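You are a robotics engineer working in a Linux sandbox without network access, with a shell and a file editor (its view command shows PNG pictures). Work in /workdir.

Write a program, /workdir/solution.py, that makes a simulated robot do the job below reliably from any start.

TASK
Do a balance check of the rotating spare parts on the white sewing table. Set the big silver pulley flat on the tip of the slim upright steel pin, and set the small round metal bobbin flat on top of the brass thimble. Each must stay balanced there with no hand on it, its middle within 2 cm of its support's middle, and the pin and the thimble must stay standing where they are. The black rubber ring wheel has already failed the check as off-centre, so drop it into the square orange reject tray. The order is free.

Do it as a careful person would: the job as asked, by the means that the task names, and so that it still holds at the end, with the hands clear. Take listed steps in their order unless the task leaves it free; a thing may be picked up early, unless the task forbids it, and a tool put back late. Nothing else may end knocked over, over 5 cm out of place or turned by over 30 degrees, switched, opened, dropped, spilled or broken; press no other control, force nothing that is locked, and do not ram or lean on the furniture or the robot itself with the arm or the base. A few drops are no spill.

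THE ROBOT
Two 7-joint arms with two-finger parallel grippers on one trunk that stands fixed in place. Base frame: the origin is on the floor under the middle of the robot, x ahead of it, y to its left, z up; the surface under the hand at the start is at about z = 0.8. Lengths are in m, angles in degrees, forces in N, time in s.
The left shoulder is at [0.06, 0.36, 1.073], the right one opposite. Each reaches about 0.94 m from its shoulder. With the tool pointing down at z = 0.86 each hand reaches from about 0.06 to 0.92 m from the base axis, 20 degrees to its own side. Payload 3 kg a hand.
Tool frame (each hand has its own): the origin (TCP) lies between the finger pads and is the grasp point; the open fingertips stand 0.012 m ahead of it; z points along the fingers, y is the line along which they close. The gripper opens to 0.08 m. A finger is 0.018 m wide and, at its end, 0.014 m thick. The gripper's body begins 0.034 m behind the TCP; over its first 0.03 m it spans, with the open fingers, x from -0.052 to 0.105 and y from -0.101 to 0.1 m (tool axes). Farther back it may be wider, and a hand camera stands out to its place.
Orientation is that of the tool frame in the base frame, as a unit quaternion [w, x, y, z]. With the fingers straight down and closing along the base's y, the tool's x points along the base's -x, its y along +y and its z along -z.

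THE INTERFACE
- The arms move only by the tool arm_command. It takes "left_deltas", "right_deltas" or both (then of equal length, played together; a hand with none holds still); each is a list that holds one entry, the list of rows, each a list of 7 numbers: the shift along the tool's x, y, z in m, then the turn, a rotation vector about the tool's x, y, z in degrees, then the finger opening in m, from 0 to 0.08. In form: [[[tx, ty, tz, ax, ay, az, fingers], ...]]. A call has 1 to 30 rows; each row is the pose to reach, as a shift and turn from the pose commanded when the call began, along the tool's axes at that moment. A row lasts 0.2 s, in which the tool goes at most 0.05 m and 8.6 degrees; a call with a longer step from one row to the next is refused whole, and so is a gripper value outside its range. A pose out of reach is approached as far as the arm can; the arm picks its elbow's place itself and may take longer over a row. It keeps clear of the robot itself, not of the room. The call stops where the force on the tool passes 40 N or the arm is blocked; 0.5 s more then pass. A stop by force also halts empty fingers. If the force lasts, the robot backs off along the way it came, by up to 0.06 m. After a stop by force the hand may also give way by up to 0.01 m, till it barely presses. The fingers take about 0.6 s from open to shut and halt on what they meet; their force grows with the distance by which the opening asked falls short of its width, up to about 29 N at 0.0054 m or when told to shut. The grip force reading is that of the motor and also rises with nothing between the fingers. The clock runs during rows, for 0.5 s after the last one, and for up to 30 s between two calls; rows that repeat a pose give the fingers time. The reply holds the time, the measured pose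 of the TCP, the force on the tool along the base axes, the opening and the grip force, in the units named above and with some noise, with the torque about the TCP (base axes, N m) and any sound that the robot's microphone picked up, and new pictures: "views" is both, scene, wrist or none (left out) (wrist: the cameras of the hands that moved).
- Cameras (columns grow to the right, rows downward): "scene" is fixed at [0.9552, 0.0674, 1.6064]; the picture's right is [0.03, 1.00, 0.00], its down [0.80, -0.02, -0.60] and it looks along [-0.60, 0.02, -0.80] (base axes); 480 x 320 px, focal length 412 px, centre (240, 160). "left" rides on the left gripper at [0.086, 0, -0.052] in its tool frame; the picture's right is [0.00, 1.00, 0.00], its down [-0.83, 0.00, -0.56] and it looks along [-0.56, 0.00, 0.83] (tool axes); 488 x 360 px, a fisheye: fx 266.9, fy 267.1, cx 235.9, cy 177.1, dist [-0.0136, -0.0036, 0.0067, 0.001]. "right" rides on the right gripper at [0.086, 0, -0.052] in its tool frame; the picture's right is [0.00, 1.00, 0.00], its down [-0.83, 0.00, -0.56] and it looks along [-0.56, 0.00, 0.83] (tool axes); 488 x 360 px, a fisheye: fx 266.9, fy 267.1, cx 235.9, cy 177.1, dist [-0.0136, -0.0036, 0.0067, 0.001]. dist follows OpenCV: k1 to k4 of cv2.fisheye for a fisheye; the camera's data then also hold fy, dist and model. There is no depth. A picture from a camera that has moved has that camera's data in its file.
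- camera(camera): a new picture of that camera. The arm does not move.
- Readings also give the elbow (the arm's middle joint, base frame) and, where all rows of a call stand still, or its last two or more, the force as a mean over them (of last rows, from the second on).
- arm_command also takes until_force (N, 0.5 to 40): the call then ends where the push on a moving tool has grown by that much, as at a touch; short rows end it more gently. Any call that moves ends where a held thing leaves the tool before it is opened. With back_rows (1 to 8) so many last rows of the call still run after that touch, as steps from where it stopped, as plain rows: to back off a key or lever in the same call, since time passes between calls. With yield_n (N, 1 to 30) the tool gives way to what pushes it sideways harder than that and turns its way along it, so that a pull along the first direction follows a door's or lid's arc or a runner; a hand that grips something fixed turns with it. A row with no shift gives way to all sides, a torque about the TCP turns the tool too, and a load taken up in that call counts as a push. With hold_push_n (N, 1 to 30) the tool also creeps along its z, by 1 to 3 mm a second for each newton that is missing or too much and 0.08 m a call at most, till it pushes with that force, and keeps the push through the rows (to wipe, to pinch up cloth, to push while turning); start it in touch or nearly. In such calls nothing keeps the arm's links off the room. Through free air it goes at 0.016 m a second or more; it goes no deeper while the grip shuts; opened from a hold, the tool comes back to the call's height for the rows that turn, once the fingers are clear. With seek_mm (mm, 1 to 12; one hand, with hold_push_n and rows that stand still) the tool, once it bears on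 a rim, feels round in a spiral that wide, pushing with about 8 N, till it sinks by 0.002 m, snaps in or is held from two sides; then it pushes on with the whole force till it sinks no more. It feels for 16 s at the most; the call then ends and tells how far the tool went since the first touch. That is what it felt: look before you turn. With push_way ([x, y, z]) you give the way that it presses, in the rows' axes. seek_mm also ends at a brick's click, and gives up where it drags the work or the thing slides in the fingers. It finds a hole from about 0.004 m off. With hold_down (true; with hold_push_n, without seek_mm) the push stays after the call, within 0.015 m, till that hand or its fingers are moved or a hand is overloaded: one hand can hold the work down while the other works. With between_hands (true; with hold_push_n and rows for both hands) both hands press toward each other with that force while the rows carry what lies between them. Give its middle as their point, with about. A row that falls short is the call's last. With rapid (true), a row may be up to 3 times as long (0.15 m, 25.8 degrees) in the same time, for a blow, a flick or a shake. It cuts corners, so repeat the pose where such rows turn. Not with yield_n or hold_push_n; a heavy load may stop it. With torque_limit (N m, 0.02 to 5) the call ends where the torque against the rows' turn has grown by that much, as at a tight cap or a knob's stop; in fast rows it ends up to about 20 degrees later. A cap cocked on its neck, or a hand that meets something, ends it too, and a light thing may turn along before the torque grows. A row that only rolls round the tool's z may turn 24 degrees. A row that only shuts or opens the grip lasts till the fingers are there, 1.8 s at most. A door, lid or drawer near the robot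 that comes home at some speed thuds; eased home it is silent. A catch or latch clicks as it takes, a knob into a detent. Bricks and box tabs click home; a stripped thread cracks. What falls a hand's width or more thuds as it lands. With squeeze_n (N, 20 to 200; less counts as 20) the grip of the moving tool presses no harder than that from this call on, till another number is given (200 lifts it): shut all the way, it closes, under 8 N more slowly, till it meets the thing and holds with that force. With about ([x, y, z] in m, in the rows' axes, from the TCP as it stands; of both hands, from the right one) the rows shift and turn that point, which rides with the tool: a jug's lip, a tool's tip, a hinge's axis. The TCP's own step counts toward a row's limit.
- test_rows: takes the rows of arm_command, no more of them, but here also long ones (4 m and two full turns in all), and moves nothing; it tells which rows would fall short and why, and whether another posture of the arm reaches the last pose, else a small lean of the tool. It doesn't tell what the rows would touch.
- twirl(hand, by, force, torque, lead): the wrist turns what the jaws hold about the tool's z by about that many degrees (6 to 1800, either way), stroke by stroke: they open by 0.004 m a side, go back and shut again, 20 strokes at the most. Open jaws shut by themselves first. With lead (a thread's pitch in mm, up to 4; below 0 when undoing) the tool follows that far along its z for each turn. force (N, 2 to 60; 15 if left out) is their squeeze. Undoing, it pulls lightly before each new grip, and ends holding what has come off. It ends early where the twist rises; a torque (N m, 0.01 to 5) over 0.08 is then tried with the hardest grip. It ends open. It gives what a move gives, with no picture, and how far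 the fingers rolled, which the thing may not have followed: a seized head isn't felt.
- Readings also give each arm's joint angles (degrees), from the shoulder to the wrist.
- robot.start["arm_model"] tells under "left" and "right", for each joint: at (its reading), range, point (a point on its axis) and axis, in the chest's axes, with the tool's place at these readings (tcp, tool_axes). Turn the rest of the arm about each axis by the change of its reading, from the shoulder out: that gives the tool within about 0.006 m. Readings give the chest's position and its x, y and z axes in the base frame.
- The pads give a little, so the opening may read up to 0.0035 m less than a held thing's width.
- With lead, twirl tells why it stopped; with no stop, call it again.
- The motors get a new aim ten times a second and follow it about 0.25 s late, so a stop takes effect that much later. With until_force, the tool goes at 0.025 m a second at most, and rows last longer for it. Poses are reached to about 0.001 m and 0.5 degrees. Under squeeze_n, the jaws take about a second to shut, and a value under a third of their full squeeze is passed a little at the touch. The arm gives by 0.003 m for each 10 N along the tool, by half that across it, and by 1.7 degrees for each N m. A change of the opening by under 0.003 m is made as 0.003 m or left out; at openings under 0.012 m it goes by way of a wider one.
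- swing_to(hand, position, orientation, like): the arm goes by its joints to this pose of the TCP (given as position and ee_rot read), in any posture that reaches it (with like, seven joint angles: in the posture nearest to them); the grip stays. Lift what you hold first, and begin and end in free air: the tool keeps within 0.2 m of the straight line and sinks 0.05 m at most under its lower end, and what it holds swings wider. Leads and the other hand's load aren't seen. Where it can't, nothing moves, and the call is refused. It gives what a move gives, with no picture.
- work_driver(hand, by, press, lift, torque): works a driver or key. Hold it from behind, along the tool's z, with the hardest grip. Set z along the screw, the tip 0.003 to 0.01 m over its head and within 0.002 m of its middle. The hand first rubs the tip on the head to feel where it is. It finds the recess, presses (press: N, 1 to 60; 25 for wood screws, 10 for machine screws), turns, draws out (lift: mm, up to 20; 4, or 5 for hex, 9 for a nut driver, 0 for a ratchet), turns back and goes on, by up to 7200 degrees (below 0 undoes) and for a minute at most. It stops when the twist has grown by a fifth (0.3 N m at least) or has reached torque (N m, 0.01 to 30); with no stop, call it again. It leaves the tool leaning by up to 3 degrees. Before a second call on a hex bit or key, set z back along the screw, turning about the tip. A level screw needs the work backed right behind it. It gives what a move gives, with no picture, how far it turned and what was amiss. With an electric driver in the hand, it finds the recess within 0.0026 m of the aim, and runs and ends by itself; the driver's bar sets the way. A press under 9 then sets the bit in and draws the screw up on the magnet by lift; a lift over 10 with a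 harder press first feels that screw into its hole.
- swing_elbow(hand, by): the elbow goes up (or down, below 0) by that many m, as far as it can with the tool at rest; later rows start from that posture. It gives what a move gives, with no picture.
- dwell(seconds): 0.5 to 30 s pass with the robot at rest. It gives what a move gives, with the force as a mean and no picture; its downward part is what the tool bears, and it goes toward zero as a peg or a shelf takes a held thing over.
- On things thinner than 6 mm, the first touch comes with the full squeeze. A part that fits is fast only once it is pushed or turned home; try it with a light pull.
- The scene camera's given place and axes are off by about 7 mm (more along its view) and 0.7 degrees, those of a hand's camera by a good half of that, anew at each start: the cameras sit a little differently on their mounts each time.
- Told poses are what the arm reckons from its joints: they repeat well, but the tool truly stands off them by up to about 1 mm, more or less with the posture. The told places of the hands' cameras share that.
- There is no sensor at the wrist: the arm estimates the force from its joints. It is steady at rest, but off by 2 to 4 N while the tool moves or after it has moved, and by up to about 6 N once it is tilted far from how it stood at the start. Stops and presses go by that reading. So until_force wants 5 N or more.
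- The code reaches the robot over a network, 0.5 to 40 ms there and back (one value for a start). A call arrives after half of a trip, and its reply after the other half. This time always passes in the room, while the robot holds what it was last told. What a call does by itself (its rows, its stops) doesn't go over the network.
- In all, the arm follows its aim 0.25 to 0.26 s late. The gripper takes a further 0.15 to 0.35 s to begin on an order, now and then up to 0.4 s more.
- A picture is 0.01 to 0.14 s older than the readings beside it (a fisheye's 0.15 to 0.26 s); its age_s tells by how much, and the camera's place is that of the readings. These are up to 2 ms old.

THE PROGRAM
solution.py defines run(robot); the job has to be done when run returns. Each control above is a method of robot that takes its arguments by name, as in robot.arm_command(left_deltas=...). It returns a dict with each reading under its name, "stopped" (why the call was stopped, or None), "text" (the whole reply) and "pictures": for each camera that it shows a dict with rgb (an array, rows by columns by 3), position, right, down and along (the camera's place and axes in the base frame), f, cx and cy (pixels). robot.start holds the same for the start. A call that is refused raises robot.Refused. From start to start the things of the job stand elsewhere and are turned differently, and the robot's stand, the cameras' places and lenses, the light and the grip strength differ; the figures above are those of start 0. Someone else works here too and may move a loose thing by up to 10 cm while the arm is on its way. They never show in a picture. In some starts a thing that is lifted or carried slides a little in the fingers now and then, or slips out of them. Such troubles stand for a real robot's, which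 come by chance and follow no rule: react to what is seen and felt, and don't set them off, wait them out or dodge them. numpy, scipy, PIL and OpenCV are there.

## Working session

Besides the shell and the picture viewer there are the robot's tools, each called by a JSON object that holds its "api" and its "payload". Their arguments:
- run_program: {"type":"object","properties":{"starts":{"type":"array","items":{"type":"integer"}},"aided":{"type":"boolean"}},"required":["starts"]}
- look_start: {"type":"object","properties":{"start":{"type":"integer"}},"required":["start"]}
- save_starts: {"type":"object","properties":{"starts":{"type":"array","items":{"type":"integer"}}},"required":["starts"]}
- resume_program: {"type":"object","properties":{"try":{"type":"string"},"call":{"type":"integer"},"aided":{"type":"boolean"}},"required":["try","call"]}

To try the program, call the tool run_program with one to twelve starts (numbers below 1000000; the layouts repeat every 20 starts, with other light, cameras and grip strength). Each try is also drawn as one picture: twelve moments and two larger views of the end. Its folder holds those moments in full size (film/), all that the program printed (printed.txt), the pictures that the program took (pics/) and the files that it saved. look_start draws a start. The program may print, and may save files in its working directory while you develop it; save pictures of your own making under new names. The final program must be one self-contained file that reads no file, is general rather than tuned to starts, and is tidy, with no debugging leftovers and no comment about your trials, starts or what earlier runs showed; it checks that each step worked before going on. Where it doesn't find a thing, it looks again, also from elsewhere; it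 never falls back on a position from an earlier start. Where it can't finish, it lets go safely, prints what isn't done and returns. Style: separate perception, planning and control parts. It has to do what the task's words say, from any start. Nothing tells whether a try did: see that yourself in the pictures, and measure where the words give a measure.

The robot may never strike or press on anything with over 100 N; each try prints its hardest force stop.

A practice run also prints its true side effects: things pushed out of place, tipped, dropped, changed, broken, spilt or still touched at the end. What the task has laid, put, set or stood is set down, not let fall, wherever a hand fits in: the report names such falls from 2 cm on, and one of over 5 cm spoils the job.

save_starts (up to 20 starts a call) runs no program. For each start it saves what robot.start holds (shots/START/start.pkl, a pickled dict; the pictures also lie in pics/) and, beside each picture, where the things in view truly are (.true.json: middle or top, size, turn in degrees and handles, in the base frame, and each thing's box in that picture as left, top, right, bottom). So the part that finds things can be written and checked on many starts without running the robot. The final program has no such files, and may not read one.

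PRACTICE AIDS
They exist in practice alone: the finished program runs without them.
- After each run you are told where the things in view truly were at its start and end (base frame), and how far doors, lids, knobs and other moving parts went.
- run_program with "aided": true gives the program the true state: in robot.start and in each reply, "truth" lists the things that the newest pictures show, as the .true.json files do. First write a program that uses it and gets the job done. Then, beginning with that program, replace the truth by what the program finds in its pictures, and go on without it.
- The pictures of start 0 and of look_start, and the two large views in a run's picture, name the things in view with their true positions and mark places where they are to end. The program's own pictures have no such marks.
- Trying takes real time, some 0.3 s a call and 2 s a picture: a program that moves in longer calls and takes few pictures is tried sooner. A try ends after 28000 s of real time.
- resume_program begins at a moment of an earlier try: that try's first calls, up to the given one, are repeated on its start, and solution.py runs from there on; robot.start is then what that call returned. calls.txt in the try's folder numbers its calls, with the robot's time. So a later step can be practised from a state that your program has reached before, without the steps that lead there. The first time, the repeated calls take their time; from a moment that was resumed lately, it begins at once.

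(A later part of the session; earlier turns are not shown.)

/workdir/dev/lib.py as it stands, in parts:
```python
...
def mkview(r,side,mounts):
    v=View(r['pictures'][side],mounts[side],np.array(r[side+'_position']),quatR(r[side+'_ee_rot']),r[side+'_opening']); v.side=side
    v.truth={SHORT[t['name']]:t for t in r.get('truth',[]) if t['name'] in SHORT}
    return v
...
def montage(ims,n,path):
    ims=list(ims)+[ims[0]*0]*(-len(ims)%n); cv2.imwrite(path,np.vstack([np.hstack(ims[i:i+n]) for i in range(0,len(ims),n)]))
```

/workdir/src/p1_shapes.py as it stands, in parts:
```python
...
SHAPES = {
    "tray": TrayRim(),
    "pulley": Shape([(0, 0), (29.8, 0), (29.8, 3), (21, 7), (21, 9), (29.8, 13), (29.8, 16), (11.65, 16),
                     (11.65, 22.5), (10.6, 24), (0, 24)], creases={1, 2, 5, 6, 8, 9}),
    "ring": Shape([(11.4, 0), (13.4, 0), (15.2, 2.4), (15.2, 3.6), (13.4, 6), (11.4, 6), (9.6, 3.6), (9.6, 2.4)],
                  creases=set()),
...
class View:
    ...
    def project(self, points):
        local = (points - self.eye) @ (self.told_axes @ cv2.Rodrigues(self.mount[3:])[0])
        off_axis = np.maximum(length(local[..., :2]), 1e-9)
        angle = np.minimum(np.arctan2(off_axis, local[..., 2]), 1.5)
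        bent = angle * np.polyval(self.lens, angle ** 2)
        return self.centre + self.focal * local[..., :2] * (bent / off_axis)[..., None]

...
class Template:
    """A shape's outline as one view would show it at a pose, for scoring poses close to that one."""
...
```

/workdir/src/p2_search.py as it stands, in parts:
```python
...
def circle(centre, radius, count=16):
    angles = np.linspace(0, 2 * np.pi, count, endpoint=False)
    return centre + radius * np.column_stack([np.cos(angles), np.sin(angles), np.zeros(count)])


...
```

```bash
cd /workdir && cat src/p3_world.py dev/debug_tail.py dev/build.sh dev/stats.py; ls dev runs
```

```text
# ---------------------------------------------------------------------------
# Perception: where things are
# ---------------------------------------------------------------------------

LEAST_SCORE = {"tray": 0.3, "pulley": 0.26, "ring": 0.4, "thimble": 0.33, "bobbin": 0.25, "pin": 0.2}


@dataclass(eq=False)
class Thing:
    """A thing at one place. `sightings` holds, for each view of it there, the pixel of its anchor."""

    name: str
    foot: np.ndarray
    axes: np.ndarray = field(default_factory=lambda: np.eye(3))
    sightings: dict = field(default_factory=dict)

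    @property
    def shape(self):
        return SHAPES[self.name]

    @property
    def top(self):
        return self.foot + self.shape.height * UP

    @property
    def anchor(self):
        return self.foot + 0.7 * self.shape.height * UP


class World:
    """What is known of the table, of the things on it and of the cameras' mounts."""

    def __init__(self):
        self.mounts = {side: np.zeros(6) for side in SHOULDERS}
        self.things = {}
        self.last_known = {}
        self.records = []
        self.table = None
        self.clutter = np.zeros((0, 3))

    def lose(self, name, near=None):
        """Forget where a thing is, keeping only where to begin looking for it."""
        thing = self.things.pop(name, None)
        if near is not None or thing:
            self.last_known[name] = above(thing.foot if near is None else near)

    def map_table(self, views, thorough):
        """Map the table and look all over it for the things that are missing."""
        self.table = table = TableMap(views)
        if "tray" not in self.things and table.orange.any():
            self.find_tray(views, table.CELLS[largest_patch(ndimage.binary_closing(table.orange, iterations=4))])
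        for name in SHAPES:
            if name != "tray" and name not in self.things:
                self.find_part(name, views, table.CELLS[table.top if thorough else table.busy])
        self.clutter = table.CELLS[::2, ::2][table.taken[::2, ::2]]
        for thing in self.things.values():
            blur = 1.4 * thing.shape.radius + 0.5 * (thing.top[2] - TABLE_Z) + 0.01
            self.clutter = self.clutter[length(self.clutter - above(thing.foot)) > blur]

    def find_tray(self, views, orange_places):
        if not len(orange_places):
            return
        middle = orange_places.mean(axis=0)
        nearest = sorted(views, key=lambda view: view.pixel_size(middle))[:3]
        foot, axes, score = max((fit_tray(view, middle, 0.025) for view in nearest), key=lambda fit: fit[2])
        if score > LEAST_SCORE["tray"]:
            self.things["tray"] = Thing("tray", foot, axes)

    def find_part(self, name, views, places):
        """Take the best match for the part that is on the table and not where something else stands."""
        for score, foot in search(name, views, places, slack=0.005):
            free = all(length(above(other.foot) - foot) > other.shape.radius + 0.8 * SHAPES[name].radius
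                       for other in self.things.values())
            if score > LEAST_SCORE[name] and free and self.table.distance_to_edge(circle(foot, 0.02)).max() > 0:
                self._measure(self._add(name, foot), views, 0.01)
                return

    def sight(self, name, view):
        """Whether the view shows the thing about where it is believed to be; if so its place is refined."""
        thing = self.things[name]
        if name == "tray":
            foot, axes, score = fit_tray(view, thing.foot, 0.012)
        else:
            foot, score = fit_upright(view, thing.shape, thing.foot, 0.01)
        if score < LEAST_SCORE[name] or not has_colours_of(name, view, foot):
            return False
        if name == "tray":
            thing.foot, thing.axes = foot, axes
            return True
        self._measure(thing, [view], 0.01)
        foot, _ = fit_upright(view, thing.shape, thing.foot, 0.01)
        if length(foot - thing.foot) > 0.0015:
            thing.sightings.pop(view, None)
            self._measure(self._add(name, foot), [view], 0.003)
        return True

    def shows_done(self, name, target, view):
        """Whether the view shows the ring in the tray, or a part lying flat on top of its support."""
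        if target == "tray":
            if not self.sight("tray", view):
                return False
            tray = self.things["tray"]
            foot, done = tray.foot, shows_ring_in_tray(view, tray.foot, tray.axes)
        else:
            foot, score = fit_upright(view, SHAPES[name], self.things[target].top, 0.005)
            done = score > LEAST_SCORE[name] and has_colours_of(name, view, foot)
        if done:
            self.things[name] = Thing(name, foot)
        return done

    def _add(self, name, foot):
        self.things[name] = Thing(name, above(foot))
        self.records.append(self.things[name])
        return self.things[name]

    def _measure(self, thing, views, reach):
        """Add sightings, calibrate, and repeat with all of the thing's views under the better mounts."""
        for _ in range(2):
            for view in views:
                foot, score = fit_upright(view, thing.shape, thing.foot, reach)
                if score > LEAST_SCORE[thing.name] and view.pixel_size(foot) < 0.0014:
                    thing.sightings[view] = view.project(thing.anchor + foot - thing.foot)
            self._calibrate()
            views = list(thing.sightings)

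    def _calibrate(self):
        """One robust least-squares step for both mounts and all places, from all sightings."""
        sides = list(self.mounts.values())
        size = 12 + 2 * len(self.records)
        rows, misses = [], []
        for index, thing in enumerate(self.records):
            for view, pixel in thing.sightings.items():
                slopes = view.slopes(thing.anchor).T
                start = 0 if view.mount is sides[0] else 6
                row = np.zeros((2, size))
                row[:, start:start + 3] = -slopes @ view.told_axes
                row[:, start + 3:start + 6] = slopes @ np.cross(thing.anchor - view.eye, view.told_axes.T).T
                row[:, 12 + 2 * index:14 + 2 * index] = slopes[:, :2]
                noise = np.hypot(0.35, 0.0002 / view.pixel_size(thing.anchor))
                rows.append(row / noise)
                misses.append((pixel - view.project(thing.anchor)) / noise)
        if not rows:
            return
        rows, misses = np.array(rows), np.array(misses)
        prior, present = np.ones(size), np.zeros(size)
        prior[:12] = np.tile(1 / np.array([0.003, 0.003, 0.006, 0.007, 0.007, 0.007]), 2)
        present[:12] = np.concatenate(sides)
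        weights = np.ones(len(rows))
        for _ in range(8):
            system = np.vstack([(rows * weights[:, None, None]).reshape(-1, size), np.diag(prior)])
            step = np.linalg.lstsq(system, np.append(misses * weights[:, None], -prior * present), rcond=None)[0]
            weights = 1 / np.hypot(1, length(rows @ step - misses) / 2)
        for mount, change in zip(sides, step[:12].reshape(2, 6)):
            mount += change
        for thing, change in zip(self.records, step[12:].reshape(-1, 2)):
            thing.foot[:2] += change




# ---- development wrapper ----
_run = run
def run(robot):
    import pickle, time, traceback
    log = open('log.txt', 'w'); rec = []; state = {'clock': 0}
    np.set_printoptions(linewidth=200, suppress=True)
    def L(*a): print('%.1f' % state['clock'], *a, file=log, flush=True)
    mm = lambda v: (np.array(v) * 1000).round(1)
    def wrap(owner, name, show):
        f = owner[name] if isinstance(owner, dict) else getattr(owner, name)
        def g(*a, **k):
            r = f(*a, **k); s = show(r, *a, **k)
            if s: L(name, s)
            return r
        owner.__setitem__(name, g) if isinstance(owner, dict) else setattr(owner, name, g)
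    def sent(r, arm, steps, **k):
        state['clock'] = r['clock']; state['n'] = state.get('n', 0) + 1; s = arm.side
        if r.get('pictures'): rec.append((state['n'], s, r, arm.mount.copy()))
        extra = [l for l in r['text'].splitlines() if 'reach' in l or 'sound' in l or 'heard' in l]
        return f"#{state['n']} {s} n{len(steps)} {list(k)} {mm(arm.tcp)} o{arm.opening} F{r[s + '_contact_force']} j{np.round(r[s + '_joint angles']).astype(int)} {(r['stopped'] or '')[:90]} {extra or ''}"
    G = globals()
    wrap(Arm, '_send', sent)
    wrap(G, 'search', lambda r, n, *a, **k: f"{n} " + ' '.join('%.2f%s' % (s, mm(p[:2]).round()) for s, p in r[:3]))
    wrap(G, 'fit_tray', lambda r, *a: '%s %.2f' % (mm(r[0]), r[2]))
    for n in ('fit_held', 'fit_resting'):
        wrap(G, n, lambda r, v, *a: 'foot %s world %s swing %.1f score %.2f' % (mm(r.foot), mm(v.tcp + v.axes @ r.foot), swing_to_level(v.axes, r), r.score))
    def sighted(r, w, n, v):
        t = w.things[n]; f, s = fit_upright(v, t.shape, t.foot, 0.01, t.axes)
        return f"{n} {r} score {s:.2f} at {mm(t.foot)} res {mm(f - t.foot)[:2]} n{len(t.sightings)} mount {mm(v.mount)}"
    wrap(World, 'sight', sighted)
    def shown(r, w, n, t, v):
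        f, s = fit_upright(v, SHAPES[n], w.things[t].top, 0.005)
        return f"{n} {r} score {s:.2f} off {mm(f - w.things[t].top)}"
    wrap(World, 'shows_done', shown)
    G['print'] = lambda *a, **k: __import__('builtins').print(*a, **k) if k else (L('PRINT', *a), __import__('builtins').print(*[str(x)[:100] for x in a]) if not str(a[0]).startswith('done') else None)
    t0 = time.process_time()
    try:
        _run(robot)
    except Exception:
        L(traceback.format_exc()); raise
    finally:
        L('cpu', time.process_time() - t0); pickle.dump(rec, open('views.pkl', 'wb'))
#!/bin/bash
cd /workdir; cat src/p*.py > solution.py; [ "$1" = debug ] && cat dev/debug_tail.py >> solution.py; python3 -c "import solution"
import sys,glob,re,collections,numpy as np
S=collections.defaultdict(list)
for pat in sys.argv[1:]:
  for d in sorted(glob.glob(f'/workdir/runs/{pat}*')):
    tag=d.split('/')[-1].replace('_start',':'); 
    for l in open(d+'/log.txt'):
        w=l.split(); t=tag+'@'+w[0] if w else ''
        if len(w)<4: continue
        if w[1] in('sight','shows_done') and w[1:3]!=['shows_done','ring']: S[' '.join(w[1:4])].append((float(w[5]),t))
        if w[1]=='search': S['search '+w[2]].append((float(w[3].split('[')[0]),t))
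        if w[1] in('fit_held',): S[w[1]].append((float(w[-1]),t))
        if w[1]=='shows_done' and w[2]!='ring' and w[3]=='True':
            o=[float(x) for x in re.findall(r'-?\d+\.\d*',l.split('off')[1])]; S['-off '+w[2]].append((-round(np.hypot(*o[:2]),1),t))
        if w[1]=='_send' and ('reach' in l or 'limit' in l or 'block' in l): print(tag,re.sub(' +',' ',l)[:260].strip())
for k in sorted(S):
    v=sorted(S[k],reverse='False' in k); print(k,len(v),'med %.2f'%np.median([a for a,_ in v]),' '.join('%.2f(%s)'%x for x in v[:2]))
dev:
a.png
aided.py
b.png
build.sh
common.py
debug_tail.py
dims.py
dims2.py
lib.py
m_left0.png
m_left1.png
m_right0.png
m_right1.png
m_scene0.png
m_scene1.png
stats.py
t1.py
t2.py
t3.py
zoom.py

runs:
002_start0
003_start0
004_start1
004_start3
005_start12
005_start15
005_start16
005_start2
005_start5
005_start7
005_start8
005_start9
006_start20
006_start29
007_start22
007_start25
007_start27
007_start33
007_start35
007_start36
```

```bash
cd /workdir && python3 - <<'E'
import pickle,numpy as np,glob
s=pickle.load(open(glob.glob('shots/0/start.pkl')[0],'rb'))
print(s.keys())
import pprint; pprint.pprint(s['arm_model'],width=200,compact=True)
E
grep -E "_send|PRINT" runs/007_start33/log.txt | sed 's/  */ /g; s/F\[[^]]*\]//' | awk '{print}' | grep -E "left|PRINT" | cut -c1-170 | head -70
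```

```text
dict_keys(['stopped', 'text', 'clock', 'left_position', 'left_ee_rot', 'left_contact_force', 'left_wrist_torque', 'left_opening', 'left_grip_force', 'left_joint angles', 'left_elbow', 'right_position', 'right_ee_rot', 'right_contact_force', 'right_wrist_torque', 'right_opening', 'right_grip_force', 'right_joint angles', 'right_elbow', 'chest position', 'chest axes', 'pictures', 'arm_model'])
{'left': {'at': [1.44, -7.83, 3.52, 126.29, 0.53, 61.55, 4.68],
          'axis': [[0.0, 0.0, -1.0], [0.0251, 0.9997, 0.0], [0.1363, -0.0034, -0.9907], [0.0858, 0.9963, 0.0084], [-0.8761, 0.0715, 0.4767], [0.0814, 0.9967, 0.0002], [0.0003, -0.0002, 1.0]],
          'point': [[0.06, 0.36, 0.0], [0.06, 0.36, 0.0], [0.0169, 0.3611, 0.3131], [0.0984, 0.354, 0.3243], [0.4739, 0.3226, 0.2137], [0.4739, 0.3226, 0.2137], [0.5616, 0.3154, 0.1067]],
          'range': [[-164.0, 164.0], [-99.0, 99.0], [-164.0, 164.0], [6.0, 174.0], [-164.0, 164.0], [-33.0, 179.0], [-209.0, 119.0]],
          'slides': [False, False, False, False, False, False, False],
          'tcp': [0.5616, 0.3154, 0.0067],
          'tool_axes': [[-1.0, -0.0002, 0.0003], [-0.0002, 1.0, 0.0002], [-0.0003, 0.0002, -1.0]]},
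 'right': {'at': [16.89, 0.35, 4.15, 121.32, -0.04, 58.32, 21.08],
           'axis': [[0.0, 0.0, 1.0], [-0.2905, 0.9569, 0.0], [0.0059, 0.0018, 1.0], [-0.3591, 0.9333, 0.0004], [0.7942, 0.3058, -0.5251], [-0.3594, 0.9332, -0.0001], [0.0001, -0.0001, -1.0]],
           'point': [[0.06, -0.36, 0.0], [0.06, -0.36, 0.0], [0.0619, -0.3594, 0.316], [0.1389, -0.3298, 0.3155], [0.4843, -0.1968, 0.1841], [0.4843, -0.1968, 0.1841], [0.5664, -0.1652, 0.0771]],
           'range': [[-164.0, 164.0], [-99.0, 99.0], [-164.0, 164.0], [6.0, 174.0], [-164.0, 164.0], [-33.0, 179.0], [-209.0, 119.0]],
           'slides': [False, False, False, False, False, False, False],
           'tcp': [0.5664, -0.1652, -0.0229],
           'tool_axes': [[-1.0, 0.0003, -0.0001], [0.0003, 1.0, -0.0001], [0.0001, -0.0001, -1.0]]}}
5.1 _send #3 left n10 [] [697.8 218.7 990.7] o0.0799  j[ 5 26 9 94 -5 66 0] 
5.8 _send #4 left n1 ['views'] [698.1 219. 991.1] o0.0799  j[ 5 26 9 94 -5 66 0] 
10.2 _send #7 left n6 [] [528.8 253. 976.9] o0.0799  j[ 3 3 8 128 6 64 18] 
10.9 _send #8 left n1 ['views'] [529.1 252.5 976.8] o0.0799  j[ 3 3 8 127 6 64 18] 
15.3 _send #11 left n6 [] [367.2 221.4 977.7] o0.0799  j[ 11 -21 13 153 7 63 3] 
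16.0 _send #12 left n1 ['views'] [367.3 221.3 977.5] o0.0799  j[ 11 -21 13 153 7 63 3] 
28.7 _send #14 left n13 [] [787.3 64.9 937.6] o0.0799  j[17 56 10 53 -9 72 3] 
29.4 _send #15 left n1 ['views'] [787.3 65.1 937.6] o0.0799  j[17 55 10 53 -9 72 3] 
33.0 _send #16 left n12 [] [391.4 135.2 866.6] o0.0799  j[ 14 -1 20 156 1 24 0] 
34.5 _send #17 left n3 [] [391.6 135.1 866.7] o0.0479  j[ 14 -1 20 156 1 24 0] 
35.2 _send #18 left n1 ['views'] [391.6 135.1 866.7] o0.0479  j[ 14 -1 20 156 1 24 0] 
39.3 _send #19 left n17 ['until_force'] [392.3 136.4 813.3] o0.0479  j[ 16 10 16 155 -10 15 7] 
40.0 _send #20 left n1 ['views'] [392.3 136.4 813.4] o0.0479  j[ 16 10 16 155 -10 15 7] 
41.6 _send #21 left n3 [] [392.3 136.4 813.4] o0.0296  j[ 16 10 16 155 -10 15 7] 
43.4 _send #22 left n6 [] [392.4 136.7 859.9] o0.0296  j[ 14 1 20 156 0 23 0] 
48.8 _send #23 left n23 [] [807.1 59.6 857.8] o0.0286  j[17 60 8 60 -9 54 3] 
49.5 _send #24 left n1 ['views'] [807.1 59.6 857.8] o0.0286  j[17 60 8 60 -9 54 3] 
51.7 _send #25 left n6 ['until_force'] [807.8 59.5 851.8] o0.0286  j[17 60 8 59 -9 53 3] 
53.2 _send #26 left n3 [] [808. 59.7 850.7] o0.0483  j[17 60 8 59 -9 53 3] 
55.1 _send #27 left n7 [] [808.5 59.1 900.7] o0.0483  j[17 56 8 59 -8 57 3] 
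56.5 _send #28 left n4 [] [787.9 66.7 937.5] o0.0483  j[18 56 9 53 -8 72 3] 
57.1 _send #29 left n1 ['views'] [787.9 66.6 937.5] o0.0483  j[18 56 9 52 -8 72 3] 
60.6 _send #30 left n12 [] [540. -63.4 866.1] o0.0483  j[ 17 34 26 106 -20 44 -40] 
61.3 _send #31 left n1 ['views'] [539.8 -63.9 866.2] o0.0483  j[ 18 34 26 106 -20 44 -40] 
65.4 _send #32 left n17 [] [571.4 -23.9 865. ] o0.0483  j[ 32 31 5 107 -4 42 55] 
66.1 _send #33 left n1 ['views'] [571.4 -23.9 865. ] o0.0483  j[ 32 31 5 107 -4 42 55] 
69.2 _send #34 left n11 [] [534.2 269.8 865.7] o0.0483  j[ 10 10 1 141 -1 29 1] 
70.5 _send #35 left n3 [] [534.3 269.7 865.6] o0.0384  j[ 10 10 1 141 -1 29 1] 
71.2 _send #36 left n1 ['views'] [534.3 269.7 865.7] o0.0384  j[ 10 10 1 141 -1 29 1] 
71.2 PRINT bobbin: the bobbin is not where it was; trying again
72.9 _send #37 left n5 [] [533.5 269.6 899.6] o0.0384  j[ 10 5 1 141 -1 34 1] 
74.8 _send #38 left n7 [] [536.4 267.3 941.6] o0.0384  j[ 10 5 3 131 -8 54 -28] 
75.5 _send #39 left n1 ['views'] [536.4 267.4 941.6] o0.0384  j[ 10 5 3 131 -8 54 -28] 
78.5 _send #40 left n12 [] [538.2 270.7 941.3] o0.0384  j[ 9 5 0 131 8 54 28] 
79.2 _send #41 left n1 ['views'] [538.1 270.6 941.2] o0.0384  j[ 9 5 0 131 8 54 28] 
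83.9 _send #42 left n18 [] [538.9 -63.1 866.2] o0.0384  j[ 23 32 20 107 -16 43 -43] 
84.6 _send #43 left n1 ['views'] [538.8 -62.9 865.9] o0.0384  j[ 23 32 20 107 -16 43 -42] 
88.7 _send #44 left n17 [] [570.9 -22.8 865.1] o0.0384  j[ 37 31 0 107 1 42 52] 
89.4 _send #45 left n1 ['views'] [570.9 -22.7 865.1] o0.0384  j[ 37 31 0 107 1 42 52] 
92.2 _send #46 left n10 [] [480.1 215.8 864.9] o0.0384  j[ 21 6 -2 148 0 26 0] 
92.9 _send #47 left n1 ['views'] [480.4 215.4 864.8] o0.0384  j[ 21 6 -2 148 0 26 0] 
97.0 _send #48 left n17 ['until_force'] [481.8 215.4 814.2] o0.0384  j[ 21 14 -2 147 1 18 0] 
97.7 _send #49 left n1 ['views'] [481.9 215.4 814.3] o0.0384  j[ 21 14 -2 147 1 18 0] 
100.1 _send #50 left n3 [] [481.8 215.4 814.3] o0.0197  j[ 20 14 -1 147 1 18 -1] 
101.9 _send #51 left n6 [] [481.8 215.4 859.1] o0.0197  j[ 21 7 -2 148 0 25 0] 
103.4 _send #52 left n17 [] [512.2 157.9 858.7] o0.0116  j[ 23 13 1 138 -1 29 2] stopped in row 5 (left hand): the held thing left the tool; the commanded pose is now the
103.4 PRINT bobbin: stopped in row 5 (left hand): the held thing left the tool; the commanded pose is now the measured one; trying again
104.7 _send #53 left n3 [] [512.1 157.8 858.6] o0.0384  j[ 23 13 1 138 -1 29 2] 
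106.4 _send #54 left n6 [] [512.3 157.8 900. ] o0.0384  j[ 23 7 1 138 -1 35 2] 
108.5 _send #55 left n8 [] [514.1 155. 941.5] o0.0384  j[ 23 7 3 129 -9 55 -27] 
109.2 _send #56 left n1 ['views'] [514.1 155.1 941.3] o0.0384  j[ 23 7 3 129 -9 55 -27] 
112.3 _send #57 left n12 [] [514.9 159.2 941.4] o0.0384  j[ 22 7 0 129 8 55 28] 
113.0 _send #58 left n1 ['views'] [515. 159.1 941.3] o0.0384  j[ 22 7 0 129 8 55 28] 
117.7 _send #59 left n17 [] [538. -63.1 865.1] o0.0384  j[ 26 32 16 107 -13 43 -45] 
118.4 _send #60 left n1 ['views'] [538. -62.8 865. ] o0.0384  j[ 26 32 16 107 -13 43 -45] 
122.7 _send #61 left n17 [] [570.6 -23.1 864.5] o0.0384  j[ 42 31 -5 108 4 42 50] 
123.4 _send #62 left n1 ['views'] [570.6 -22.9 864.4] o0.0384  j[ 42 31 -5 108 4 42 50] 
126.1 _send #63 left n9 [] [492.2 190.8 865.8] o0.0384  j[ 28 8 -6 144 1 28 0] 
126.8 _send #64 left n1 ['views'] [492.4 190.5 865.8] o0.0384  j[ 28 8 -6 144 1 28 0] 
130.9 _send #65 left n17 ['until_force'] [493.9 190.5 813.8] o0.0384  j[ 27 16 -5 144 3 20 -1] 
131.6 _send #66 left n1 ['views'] [493.9 190.4 813.8] o0.0384  j[ 27 16 -5 144 3 20 -1] 
133.8 _send #67 left n3 [] [493.9 190.4 813.8] o0.0197  j[ 27 16 -5 144 3 20 -1] 
135.2 _send #68 left n6 [] [494. 190.1 852.5] o0.0122  j[ 27 10 -5 144 2 26 0] stopped in row 5 (left hand): the held thing left the tool; the commanded pose is now the 
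135.2 PRINT bobbin: stopped in row 5 (left hand): the held thing left the tool; the commanded pose is now the measured one; trying again
136.4 _send #69 left n3 [] [494. 190.2 852.3] o0.0384  j[ 27 10 -5 144 2 26 0] 
138.2 _send #70 left n6 [] [493.6 190. 900.2] o0.0384  j[ 27 3 -6 144 0 33 0] 
140.1 _send #71 left n7 [] [496.1 187. 941.2] o0.0384  j[ 27 3 -4 134 -8 53 -28] 
140.8 _send #72 left n1 ['views'] [496.3 187.1 941.4] o0.0384  j[ 27 3 -4 134 -8 53 -28] 
143.8 _send #73 left n12 [] [496.7 191.4 940.9] o0.0384  j[ 25 2 -6 135 8 53 27] 
144.4 _send #74 left n1 ['views'] [496.7 191.3 941. ] o0.0384  j[ 25 2 -6 135 8 53 27] 
```

```bash
cd /workdir && grep -E "_send|PRINT|fit_|sight" runs/007_start33/log.txt | sed 's/  */ /g' | grep -vE "right" | cut -c1-175 | awk '$1>150' | grep -v "n1 \['views" | head -100
```

```text
153.7 _send #77 left n17 [] [570.2 -22.7 864.6] o0.0384 F[0.4, 1.4, -1.4] j[ 46 31 -9 108 7 42 48] 
154.4 sight thimble True score 0.74 at [540.5 -31.3 800. ] res [-0.1 0.1] n10 mount [-0.4 2.6 -0.5 0.1 1.4 -2.2]
157.1 _send #79 left n9 [] [493.7 189.7 865.1] o0.0384 F[0.9, 1.8, 0.4] j[ 32 8 -10 144 3 28 -2] 
157.8 sight bobbin True score 0.76 at [494.7 190. 800. ] res [ 0. -0.2] n3 mount [-0.4 2.6 -0.5 -0. 1.2 -2.2]
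161.9 _send #81 left n17 ['until_force'] [494.7 189.8 812.6] o0.0384 F[1.6, 0.0, -1.4] j[ 33 17 -10 143 8 20 -6] 
162.6 sight bobbin True score 0.48 at [494.8 190. 800. ] res [ 0.1 -0. ] n4 mount [-0.4 2.6 -0.4 -0. 1.2 -2.2]
164.6 _send #83 left n3 [] [494.6 189.8 812.5] o0.0197 F[1.5, 0.0, -1.3] j[ 33 17 -10 143 8 20 -6] 
166.4 _send #84 left n6 [] [494.8 189.9 860.2] o0.0197 F[0.6, 1.5, -2.0] j[ 35 9 -13 144 4 27 -3] 
170.2 _send #85 left n15 [] [569.5 -55. 860.5] o0.0197 F[2.9, 0.4, 1.6] j[ 43 34 -4 103 4 44 -2] 
170.9 sight thimble True score 0.68 at [540.5 -31.2 800. ] res [-0.1 0.1] n11 mount [-0.4 2.6 -0.4 0. 1.2 -2.2]
170.9 fit_held foot [-1.3 -0.1 13.6] world [570.5 -55.7 846.6] swing 1.9 score 0.81
173.1 _send #87 left n6 [] [539.5 -31.3 845.6] o0.0197 F[-1.4, 0.9, -0.1] j[ 43 31 -4 110 3 41 -2] 
174.4 _send #88 left n4 ['until_force'] [539.8 -30. 837.7] o0.0197 F[0.9, 1.0, -0.1] j[ 43 32 -4 110 3 40 -2] 
175.5 _send #89 left n3 [] [539.8 -30. 837.8] o0.0197 F[0.9, 1.0, -0.2] j[ 43 32 -4 110 3 40 -2] 
176.6 _send #90 left n3 [] [539.8 -31. 838. ] o0.0197 F[-0.6, 0.3, 0.9] j[ 43 32 -4 110 3 40 -2] 
179.7 _send #91 left n13 ['until_force'] [540.5 -31.7 833.5] o0.0197 F[0.6, 3.6, 4.0] j[ 43 32 -4 110 3 39 -2] 
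180.4 fit_held foot [-9.5 -0.3 18.3] world [547.3 -37.5 814.9] swing 4.9 score 0.65
182.0 _send #93 left n4 [] [540. -31.1 834.1] o0.0197 F[1.4, 1.4, 0.2] j[ 43 34 -4 106 3 47 -2] 
183.5 _send #94 left n5 ['until_force'] [535.3 -26.5 843. ] o0.0197 F[0.9, 1.4, 0.2] j[ 43 32 -4 108 3 47 -2] 
186.4 _send #95 left n12 ['until_force'] [535.3 -26.4 835.9] o0.0197 F[0.7, 0.3, 0.2] j[ 43 33 -4 108 3 46 -2] 
187.1 fit_held foot [-9.8 -0. 18.1] world [541.3 -31.4 816.9] swing 1.3 score 0.63
188.8 _send #97 left n4 [] [535.4 -26.3 840.1] o0.0197 F[1.5, 0.9, -0.9] j[ 43 32 -4 108 3 46 -2] 
189.8 _send #98 left n3 ['until_force'] [534.5 -26.4 843.8] o0.0197 F[-1.5, 0.8, 0.8] j[ 43 32 -4 108 3 47 -2] 
192.9 _send #99 left n13 ['until_force'] [534. -26.1 835.9] o0.0197 F[1.8, -1.1, -0.3] j[ 43 32 -4 108 3 46 -2] 
193.7 fit_held foot [-9.8 0. 18.6] world [539.9 -31. 816.3] swing 1.0 score 0.68
195.3 _send #101 left n4 [] [534.1 -26.2 839.8] o0.0197 F[-0.5, 0.7, -0.5] j[ 43 32 -4 108 3 46 -2] 
196.4 _send #102 left n3 ['until_force'] [534.4 -26.4 843.2] o0.0197 F[1.9, 0.4, 0.0] j[ 43 32 -4 108 3 47 -2] 
199.3 _send #103 left n12 ['until_force'] [534.1 -26.1 836.7] o0.0197 F[-0.6, 0.7, 1.0] j[ 43 32 -4 108 3 46 -2] 
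200.0 fit_held foot [-10. 0. 18.5] world [540.2 -31.1 817.3] swing 0.8 score 0.62
201.6 _send #105 left n4 [] [534.5 -26.4 841.1] o0.0197 F[0.2, 1.2, -0.1] j[ 43 32 -4 108 3 46 -2] 
202.7 _send #106 left n3 ['until_force'] [534.4 -26.4 843.5] o0.0197 F[0.9, 1.3, 0.1] j[ 43 32 -4 108 3 47 -2] 
205.6 _send #107 left n12 ['until_force'] [534.2 -26. 836.1] o0.0197 F[0.6, -0.7, 0.1] j[ 43 32 -4 108 3 46 -2] 
206.3 fit_held foot [-9.5 -0.2 18.8] world [539.8 -30.8 816.6] swing 0.9 score 0.64
208.0 _send #109 left n4 [] [534.2 -26.2 840.4] o0.0197 F[0.9, 0.5, -2.3] j[ 43 32 -4 108 3 46 -2] 
208.0 PRINT bobbin: the bobbin could not be centred on the thimble; trying again
209.5 _send #110 left n4 [] [534.2 -26.4 859.2] o0.0197 F[0.7, 0.5, 0.9] j[ 43 30 -4 108 3 48 -2] 
211.2 _send #111 left n5 [] [490.9 0.2 859.9] o0.0197 F[-0.3, -0.5, -0.9] j[ 43 21 -3 125 2 35 -2] 
217.1 _send #112 left n27 ['until_force'] [489.8 -0.3 813.5] o0.0197 F[-0.5, -0.4, 0.5] j[ 43 27 -3 124 3 29 -2] 
218.4 _send #113 left n3 [] [489.9 -0.2 813.4] o0.0388 F[-0.4, -0.3, 0.4] j[ 43 27 -3 124 3 29 -2] 
220.9 _send #114 left n10 [] [489.1 -0.2 900.4] o0.0388 F[-0.1, 0.2, -0.7] j[ 43 16 -3 125 1 40 -1] 
222.8 _send #115 left n7 [] [490.9 -3.2 941.6] o0.0388 F[0.5, -0.6, -0.7] j[ 41 17 0 114 -8 59 -29] 
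226.5 _send #117 left n12 [] [493.4 -0.5 941.2] o0.0388 F[-0.5, 2.2, 1.3] j[ 45 17 -8 115 10 59 27] 
230.9 _send #119 left n13 [] [ 380.3 429.9 1099.9] o0.0388 F[-0.5, 1.2, -0.5] j[ 19 -47 -26 151 -20 73 6] 
234.9 sight thimble True score 0.77 at [540.4 -31.2 800. ] res [-0. -0.1] n12 mount [ 2.8 -1.4 -0.5 -1.3 0.2 -8.9]
239.8 sight thimble True score 0.85 at [540.5 -31.2 800. ] res [ 0.7 -0.3] n13 mount [ 3.2 -1.2 -0.6 -0.8 -1.1 -9.1]
244.9 sight bobbin True score 0.74 at [489.6 -0.3 800. ] res [0.3 0.1] n3 mount [ 3.2 -1.5 -0.3 -1.4 -0.5 -8.7]
249.7 sight bobbin True score 0.58 at [489.6 -0.4 800. ] res [0.2 0.1] n4 mount [ 3.1 -1.7 0.2 -2.2 0.4 -8.1]
256.9 sight thimble True score 0.76 at [540.5 -31.2 800. ] res [-0. -0.4] n14 mount [ 3.4 -1.5 0.4 -1.8 -0.5 -7.4]
256.9 fit_held foot [-1. 0. 14.9] world [572.7 -9.6 844.1] swing -0.1 score 0.82
264.9 fit_held foot [-1.5 -0. 14.5] world [541.2 -31. 820.4] swing -0.1 score 0.80
264.9 fit_resting foot [-0.6 -0.1 13.9] world [540.5 -31.6 821. ] swing -0.6 score 0.79
277.4 _send #143 left n14 [] [775.9 331.2 863.8] o0.0388 F[0.1, 1.6, -1.7] j[ 21 46 -24 84 21 54 -64] 
278.1 sight pin True score 0.36 at [757.8 355.5 800. ] res [ 0. -0.] n2 mount [-0.4 2.6 -0.4 -0. 1.6 -2.5]
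282.3 _send #145 left n17 [] [775.4 381.4 865.6] o0.0388 F[1.5, 1.8, 1.2] j[ 30 53 -42 84 39 59 33] 
283.0 sight pin True score 0.35 at [757.8 355.6 800. ] res [-0. 0.1] n3 mount [-0.4 2.6 -0.5 -0.1 1.7 -2.5]
286.4 _send #147 left n13 [] [405.1 327.3 864. ] o0.0388 F[0.1, 0.6, 1.7] j[ 59 -13 -60 165 -28 24 20] 
287.9 _send #148 left n3 [] [405.4 327.2 864. ] o0.0775 F[0.4, -0.5, 0.6] j[ 59 -13 -60 165 -28 24 20] 
288.6 sight pulley True score 0.63 at [405.9 327.7 800. ] res [-0.2 -0.1] n3 mount [-0.4 2.6 -0.5 0.1 1.6 -3.1]
292.8 _send #150 left n17 ['until_force'] [406.6 328.1 813.1] o0.0775 F[-0.5, 1.1, 1.0] j[ 64 8 -51 163 31 13 -22] 
293.5 sight pulley True score 0.52 at [405.9 327.7 800. ] res [0.1 0. ] n4 mount [-0.4 2.6 -0.4 0. 1.6 -2.9]
295.8 _send #152 left n3 [] [406.5 328.1 813.1] o0.0578 F[-0.4, 1.1, 1.0] j[ 64 8 -51 163 31 13 -22] 
297.7 _send #153 left n6 [] [406.2 327.5 859.9] o0.0578 F[0.5, 0.6, -0.7] j[ 64 -13 -67 164 -31 24 22] 
302.0 _send #154 left n18 [] [747. 300. 859.6] o0.0578 F[-2.0, 0.1, -0.8] j[ 143 -56 -126 90 -50 60 -69] 
302.7 sight pin True score 0.27 at [757.8 355.5 800. ] res [ 0.2 -0.1] n4 mount [-0.4 2.6 -0.5 -0.1 1.7 -3. ]
302.7 fit_held foot [ 0.7 0.3 12.5] world [747.8 301.1 847.5] swing 0.1 score 0.58
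304.9 _send #156 left n6 [] [757.7 354.8 857.4] o0.0578 F[1.5, 1.1, 0.0] j[ 140 -56 -127 88 -49 61 -74] 
306.2 _send #157 left n4 ['until_force'] [757.9 354.5 850.4] o0.0578 F[-1.1, 1.0, -1.1] j[ 141 -57 -128 88 -50 60 -74] 
307.3 _send #158 left n3 [] [757. 354.8 849.8] o0.0578 F[0.8, 1.1, -1.9] j[ 140 -57 -128 88 -50 60 -74] 
309.7 _send #159 left n13 ['until_force'] [757. 354.5 847.2] o0.0578 F[0.6, 1.7, 0.0] j[ 141 -57 -128 88 -50 60 -74] stopped in row 10 (left hand): the force on the tool chang
310.4 fit_held foot [ 1.1 -0. 12.4] world [757.2 355.5 834.8] swing 0.0 score 0.47
310.4 fit_resting foot [ 0.2 -0. 13.1] world [757. 354.6 834.1] swing 0.7 score 0.43
312.1 _send #161 left n4 [] [756.8 354.9 851. ] o0.0578 F[0.7, -0.6, -1.8] j[ 140 -57 -128 88 -50 60 -74] 
313.2 _send #162 left n3 ['until_force'] [757.8 355.3 849.8] o0.0578 F[0.2, 1.4, 0.3] j[ 140 -57 -128 88 -50 60 -74] 
316.1 _send #163 left n12 ['until_force'] [757.9 355. 847.3] o0.0578 F[0.9, 0.7, 1.3] j[ 141 -58 -128 88 -50 60 -74] stopped in row 12 (left hand): the force on the tool chang
316.8 fit_held foot [ 0.9 0.1 12.6] world [758.2 355.9 834.7] swing 0.0 score 0.47
316.8 fit_resting foot [ 0.2 0.1 13.2] world [758. 355.2 834.1] swing 0.6 score 0.44
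318.6 _send #165 left n3 [] [757.9 355. 847.3] o0.0779 F[1.1, 0.7, 0.9] j[ 141 -58 -128 88 -50 60 -74] 
320.5 _send #166 left n7 [] [757.6 356. 899.8] o0.0779 F[0.8, -1.1, -0.3] j[ 138 -54 -124 88 -48 64 -75] 
324.2 _send #167 left n16 [] [774.7 355. 902.6] o0.0779 F[-0.2, -0.6, 0.3] j[ 145 -51 -132 84 -40 63 21] 
327.6 _send #169 left n9 [] [785.1 109.8 932.3] o0.0779 F[0.3, 0.7, 0.1] j[164 -83 -91 59 -84 93 24] ['left hand out of reach, approached as far as the arm can: row 8 (row 8: 
327.6 PRINT ring: the left hand fell short of its pose
329.9 _send #170 left n9 [] [553. -41.9 903.1] o0.0779 F[1.0, 0.6, 1.0] j[157 -81 -92 102 -82 86 40] 
333.9 _send #172 left n13 [] [772.7 355.6 903. ] o0.0779 F[-0.2, -0.1, 0.3] j[132 -81 -94 81 -81 87 32] 
336.7 _send #174 left n9 [] [786.9 110. 933.3] o0.0779 F[1.6, 0.3, 0.7] j[164 -82 -92 59 -83 92 24] ['left hand out of reach, approached as far as the arm can: row 7 (row 7: j
336.7 PRINT ring: the left hand fell short of its pose; trying again
337.4 _send #175 left n3 [] [787. 110.4 932.9] o0.0779 F[-0.9, 2.2, 0.5] j[164 -82 -92 59 -83 92 24] ['left hand out of reach, approached as far as the arm can: row 1 (row 1: 
337.4 PRINT ring: the left hand fell short of its pose; trying again
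338.1 _send #176 left n4 [] [787. 110.5 932.9] o0.0779 F[-0.8, 2.3, 0.5] j[164 -82 -92 59 -83 92 24] ['left hand out of reach, approached as far as the arm can: row 1 (row 1: 
338.1 PRINT ring: the left hand fell short of its pose; trying again
338.8 _send #177 left n4 [] [786.7 109.1 932.8] o0.0779 F[-1.0, 3.0, -0.5] j[164 -82 -92 59 -83 92 24] ['left hand out of reach, approached as far as the arm can: row 1 (row 1
338.8 PRINT ring: the left hand fell short of its pose; trying again
339.5 _send #178 left n3 [] [786.6 108.3 932.8] o0.0779 F[-0.8, 0.4, -3.0] j[164 -82 -92 58 -83 92 24] ['left hand out of reach, approached as far as the arm can: row 1 (row 1
339.5 PRINT ring: the left hand fell short of its pose; trying again
340.2 _send #179 left n3 [] [786.3 107.3 933. ] o0.0779 F[-0.2, 1.8, -3.1] j[164 -82 -92 58 -83 92 24] ['left hand out of reach, approached as far as the arm can: row 1 (row 1
340.2 PRINT ring: the left hand fell short of its pose; trying again
340.9 _send #180 left n3 [] [786.2 107.5 933.8] o0.0779 F[0.1, 2.0, 0.6] j[164 -82 -92 58 -83 93 24] ['left hand out of reach, approached as far as the arm can: row 1 (row 1: 
340.9 PRINT ring: the left hand fell short of its pose; trying again
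341.6 _send #181 left n3 [] [785.8 106.3 934. ] o0.0779 F[0.6, 1.8, -0.3] j[164 -82 -92 59 -83 92 24] ['left hand out of reach, approached as far as the arm can: row 1 (row 1:
341.6 PRINT ring: the left hand fell short of its pose; trying again
343.9 _send #182 left n9 [] [552.9 -41.7 904.2] o0.0779 F[0.5, 0.5, -1.7] j[157 -82 -91 102 -82 87 40] 
```

```bash
cd /workdir && cat dev/lib.py dev/dims2.py
```

```text
import glob,pickle,sys,time
exec(''.join(open(f).read() for f in sorted(glob.glob('/workdir/src/p*.py'))))
NAME={'pulley':'new small pulley','pin':'press die','bobbin':'full bobbin','thimble':'new thimble','ring':'new winder tyre','tray':'counting cup'}
SHORT={v:k for k,v in NAME.items()}
def quatR(q): return Rotation.from_quat([q[1],q[2],q[3],q[0]]).as_matrix()
def mkview(r,side,mounts):
    v=View(r['pictures'][side],mounts[side],np.array(r[side+'_position']),quatR(r[side+'_ee_rot']),r[side+'_opening']); v.side=side
    v.truth={SHORT[t['name']]:t for t in r.get('truth',[]) if t['name'] in SHORT}
    return v
def overlay(v,shape,foot,axes=np.eye(3),size=300):
    t=Template(v,shape,foot,axes); c=t.pixels.mean(0).round(); w=int(np.abs(t.pixels-c).max()*1.3+4)
    k=size/(2*w); M=np.array([[k,0,size/2-k*c[0]],[0,k,size/2-k*c[1]]])
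    im=cv2.warpAffine(np.uint8(v.rgb[:,:,::-1]),M,(size,size),flags=cv2.INTER_CUBIC)
    for p in t.pixels: cv2.circle(im,tuple(np.int32(np.round((M[:,:2]@p+M[:,2])*8))),8,(0,255,0),-1,cv2.LINE_AA,3)
    return im
def montage(ims,n,path):
    ims=list(ims)+[ims[0]*0]*(-len(ims)%n); cv2.imwrite(path,np.vstack([np.hstack(ims[i:i+n]) for i in range(0,len(ims),n)]))
from lib import *
def mk(n,p):
    if n=='pulley': R,a,b,c,h,h1,h2,t=p; return Shape([(0,0),(R,0),(R,a),(21,7),(21,9),(R,b),(R,c),(h,c),(h,h1),(h2,t),(0,t)],{1,2,5,6,8,9})
    if n=='ring': ri,ro,h,c,d=p; return Shape([(ri+c,0),(ro-c,0),(ro,d),(ro,h-d),(ro-c,h),(ri+c,h),(ri,h-d),(ri,d)],set())
    if n=='thimble': R,a,r1,r2,z2,r3,t=p; return Shape([(0,0),(R,0),(R,a),(r1,a+.5),(r2,z2),(r3,t),(0,t)],{5})
    if n=='bobbin': ri,r0,ro,h=p; return Shape([(ri,0),(r0,0),(ro,h),(ri,h)],{2,3})
    if n=='pin': R,a,r,b,t=p; return Shape([(0,0),(R,0),(R,a),(r,b),(r,t),(0,t)],{2,3,4})
P={'pulley':[29.8,2.6,13,15.8,11.6,22.5,10.8,24],'ring':[9.8,15,6,1.7,2.2],'thimble':[9,2,8.3,6.7,18,4,21],'bobbin':[2.8,10.4,10.4,9],'pin':[7,16,4,19,34]}
S={n:mk(n,p) for n,p in P.items()}
runs=[]
for d in ['003_start0','002_start0']:
    V=pickle.load(open(f'/workdir/runs/{d}/views.pkl','rb')); m={'left':np.zeros(6),'right':np.zeros(6)}; tr={}
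    for i,(n,r) in enumerate(V[:-1]):
        tag='x'
        if n=='hand' or (d[:3]=='003' and i%5==0): continue
        side=[k for k in r['pictures']][0]; v=mkview(r,side,m)
        for k,t in v.truth.items():
            if k=='tray' or t['foot_top_z'][0]>0.8015: continue
            c=above(t['centre'])
            if length(c-v.eye)>(0.33 if tag=='survey' else 0.2) or not v.shows(c)[0]: continue
            tr.setdefault((k,round(c[0],2),round(c[1],2)),dict(n=k,foot=c.copy(),true=c,views=[]))['views'].append(v)
    runs.append((d,m,list(tr.values())))
def adjust(m,tracks,reach):
    n=12+2*len(tracks); A=[];b=[]
    for k,t in enumerate(tracks):
        t['ok']=[]
        for v in t['views']:
            f,s=fit_upright(v,S[t['n']],t['foot'],reach)
            if s is None or s<0.3: continue
            lift=UP*S[t['n']].height*0.7; p=t['foot']+lift; J=v.slopes(p).T; sig=np.hypot(0.3,0.00025/v.pixel_size(p))
            a=np.zeros((2,n)); o=0 if v.side=='left' else 6
            a[:,o:o+3]=-J@v.told_axes; a[:,o+3:o+6]=J@np.cross(p-v.eye,v.told_axes.T).T; a[:,12+2*k:14+2*k]=J[:,:2]
            A.append(a/sig); b.append(J@(f-t['foot'])/sig); t['ok'].append(v)
    A=np.array(A);b=np.array(b); pr=np.zeros(n)+1; pr[:12]=np.tile(np.repeat([1/.003,1/.006],3),2); cur=np.zeros(n); cur[:12]=np.r_[m['left'],m['right']]
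    w=np.ones(len(b))
    for i in range(8):
        x=np.linalg.lstsq(np.vstack([(A*w[:,None,None]).reshape(-1,n),np.diag(pr)]),np.r_[(b*w[:,None]).ravel(),-pr*cur],rcond=None)[0]
        e=length(A@x-b); w=1/np.sqrt(1+(e/2)**2)
    m['left']+=x[:6]; m['right']+=x[6:12]
    for k,t in enumerate(tracks): t['foot'][:2]+=x[12+2*k:14+2*k]
    return np.median(e),e.max(),len(e)
np.set_printoptions(linewidth=200,suppress=True)
for it in range(4):
    for d,m,tr in runs:
        if it==0: adjust(m,tr,0.01)
        res=adjust(m,tr,0.004)
        if it==3: print(d,np.round(res,2),(m['left']*1000).round(1),(m['right']*1000).round(1),[round(float(length(t['foot']-t['true']))*1000,1) for t in tr])
    for n in P:
        obs=[(v,t['foot']) for d,m,tr in runs for t in tr if t['n']==n for v in t['ok'] if length(v.eye-t['foot'])<0.15][:40]
        def sc(p):
            sh=mk(n,p); return np.mean([(lambda T:T._score(T.pixels[None])[0])(Template(v,sh,f)) for v,f in obs])
        p=np.array(P[n],float)
        for i in range(len(p)):
            ds=np.array([-.4,-.2,0,.2,.4]); y=[sc(p+np.eye(len(p))[i]*e) for e in ds]; c=np.polyfit(ds,y,2)
            p[i]+=np.clip(-c[1]/2/c[0],-.4,.4) if c[0]<0 else ds[np.argmax(y)]
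        P[n]=p; S[n]=mk(n,p)
        if it>=3: print(n,p.round(2),round(sc(p),3))
ims=[overlay(v,S[n],t['foot'],size=240) for n in P for d,m,tr in runs[:6] for t in tr if t['n']==n for v in sorted(t['ok'],key=lambda v:length(v.eye-t['foot']))[1:4]]
montage(ims,6,'/workdir/dev/a.png')
```

```bash
cd /workdir/dev && cat > t4.py <<'E'
from lib import *
V={n:(s,r,m) for n,s,r,m in pickle.load(open('/workdir/runs/007_start33/views.pkl','rb'))}
ims=[]
for n,f in ((86,[-1.3,-.1,13.6]),(92,[-1.3,-.1,13.6]),(92,[-9.5,-.3,18.3]),(100,[-9.8,0,18.6])):
    s,r,m=V[n]; v=mkview(r,s,{s:m})
    c=v.project(v.tcp+v.axes@np.array([-.003,0,.01])); k=6; size=420
    M=np.array([[k,0,size/2-k*c[0]],[0,k,size/2-k*c[1]]])*[[.6],[.6]]+[[0,0,size*.2],[0,0,size*.2]]
    im=cv2.warpAffine(np.uint8(v.rgb[:,:,::-1]),M,(size,size),flags=cv2.INTER_CUBIC)
    t=Template(v,SHAPES['bobbin'],v.tcp+v.axes@(np.array(f)/1000))
    for p in t.pixels: cv2.circle(im,tuple(np.int32(np.round((M[:,:2]@p+M[:,2])*8))),8,(0,255,0),-1,cv2.LINE_AA,3)
    ims.append(im)
montage(ims,4,'a.png')
E
python3 t4.py
```

```text
(no output)
```

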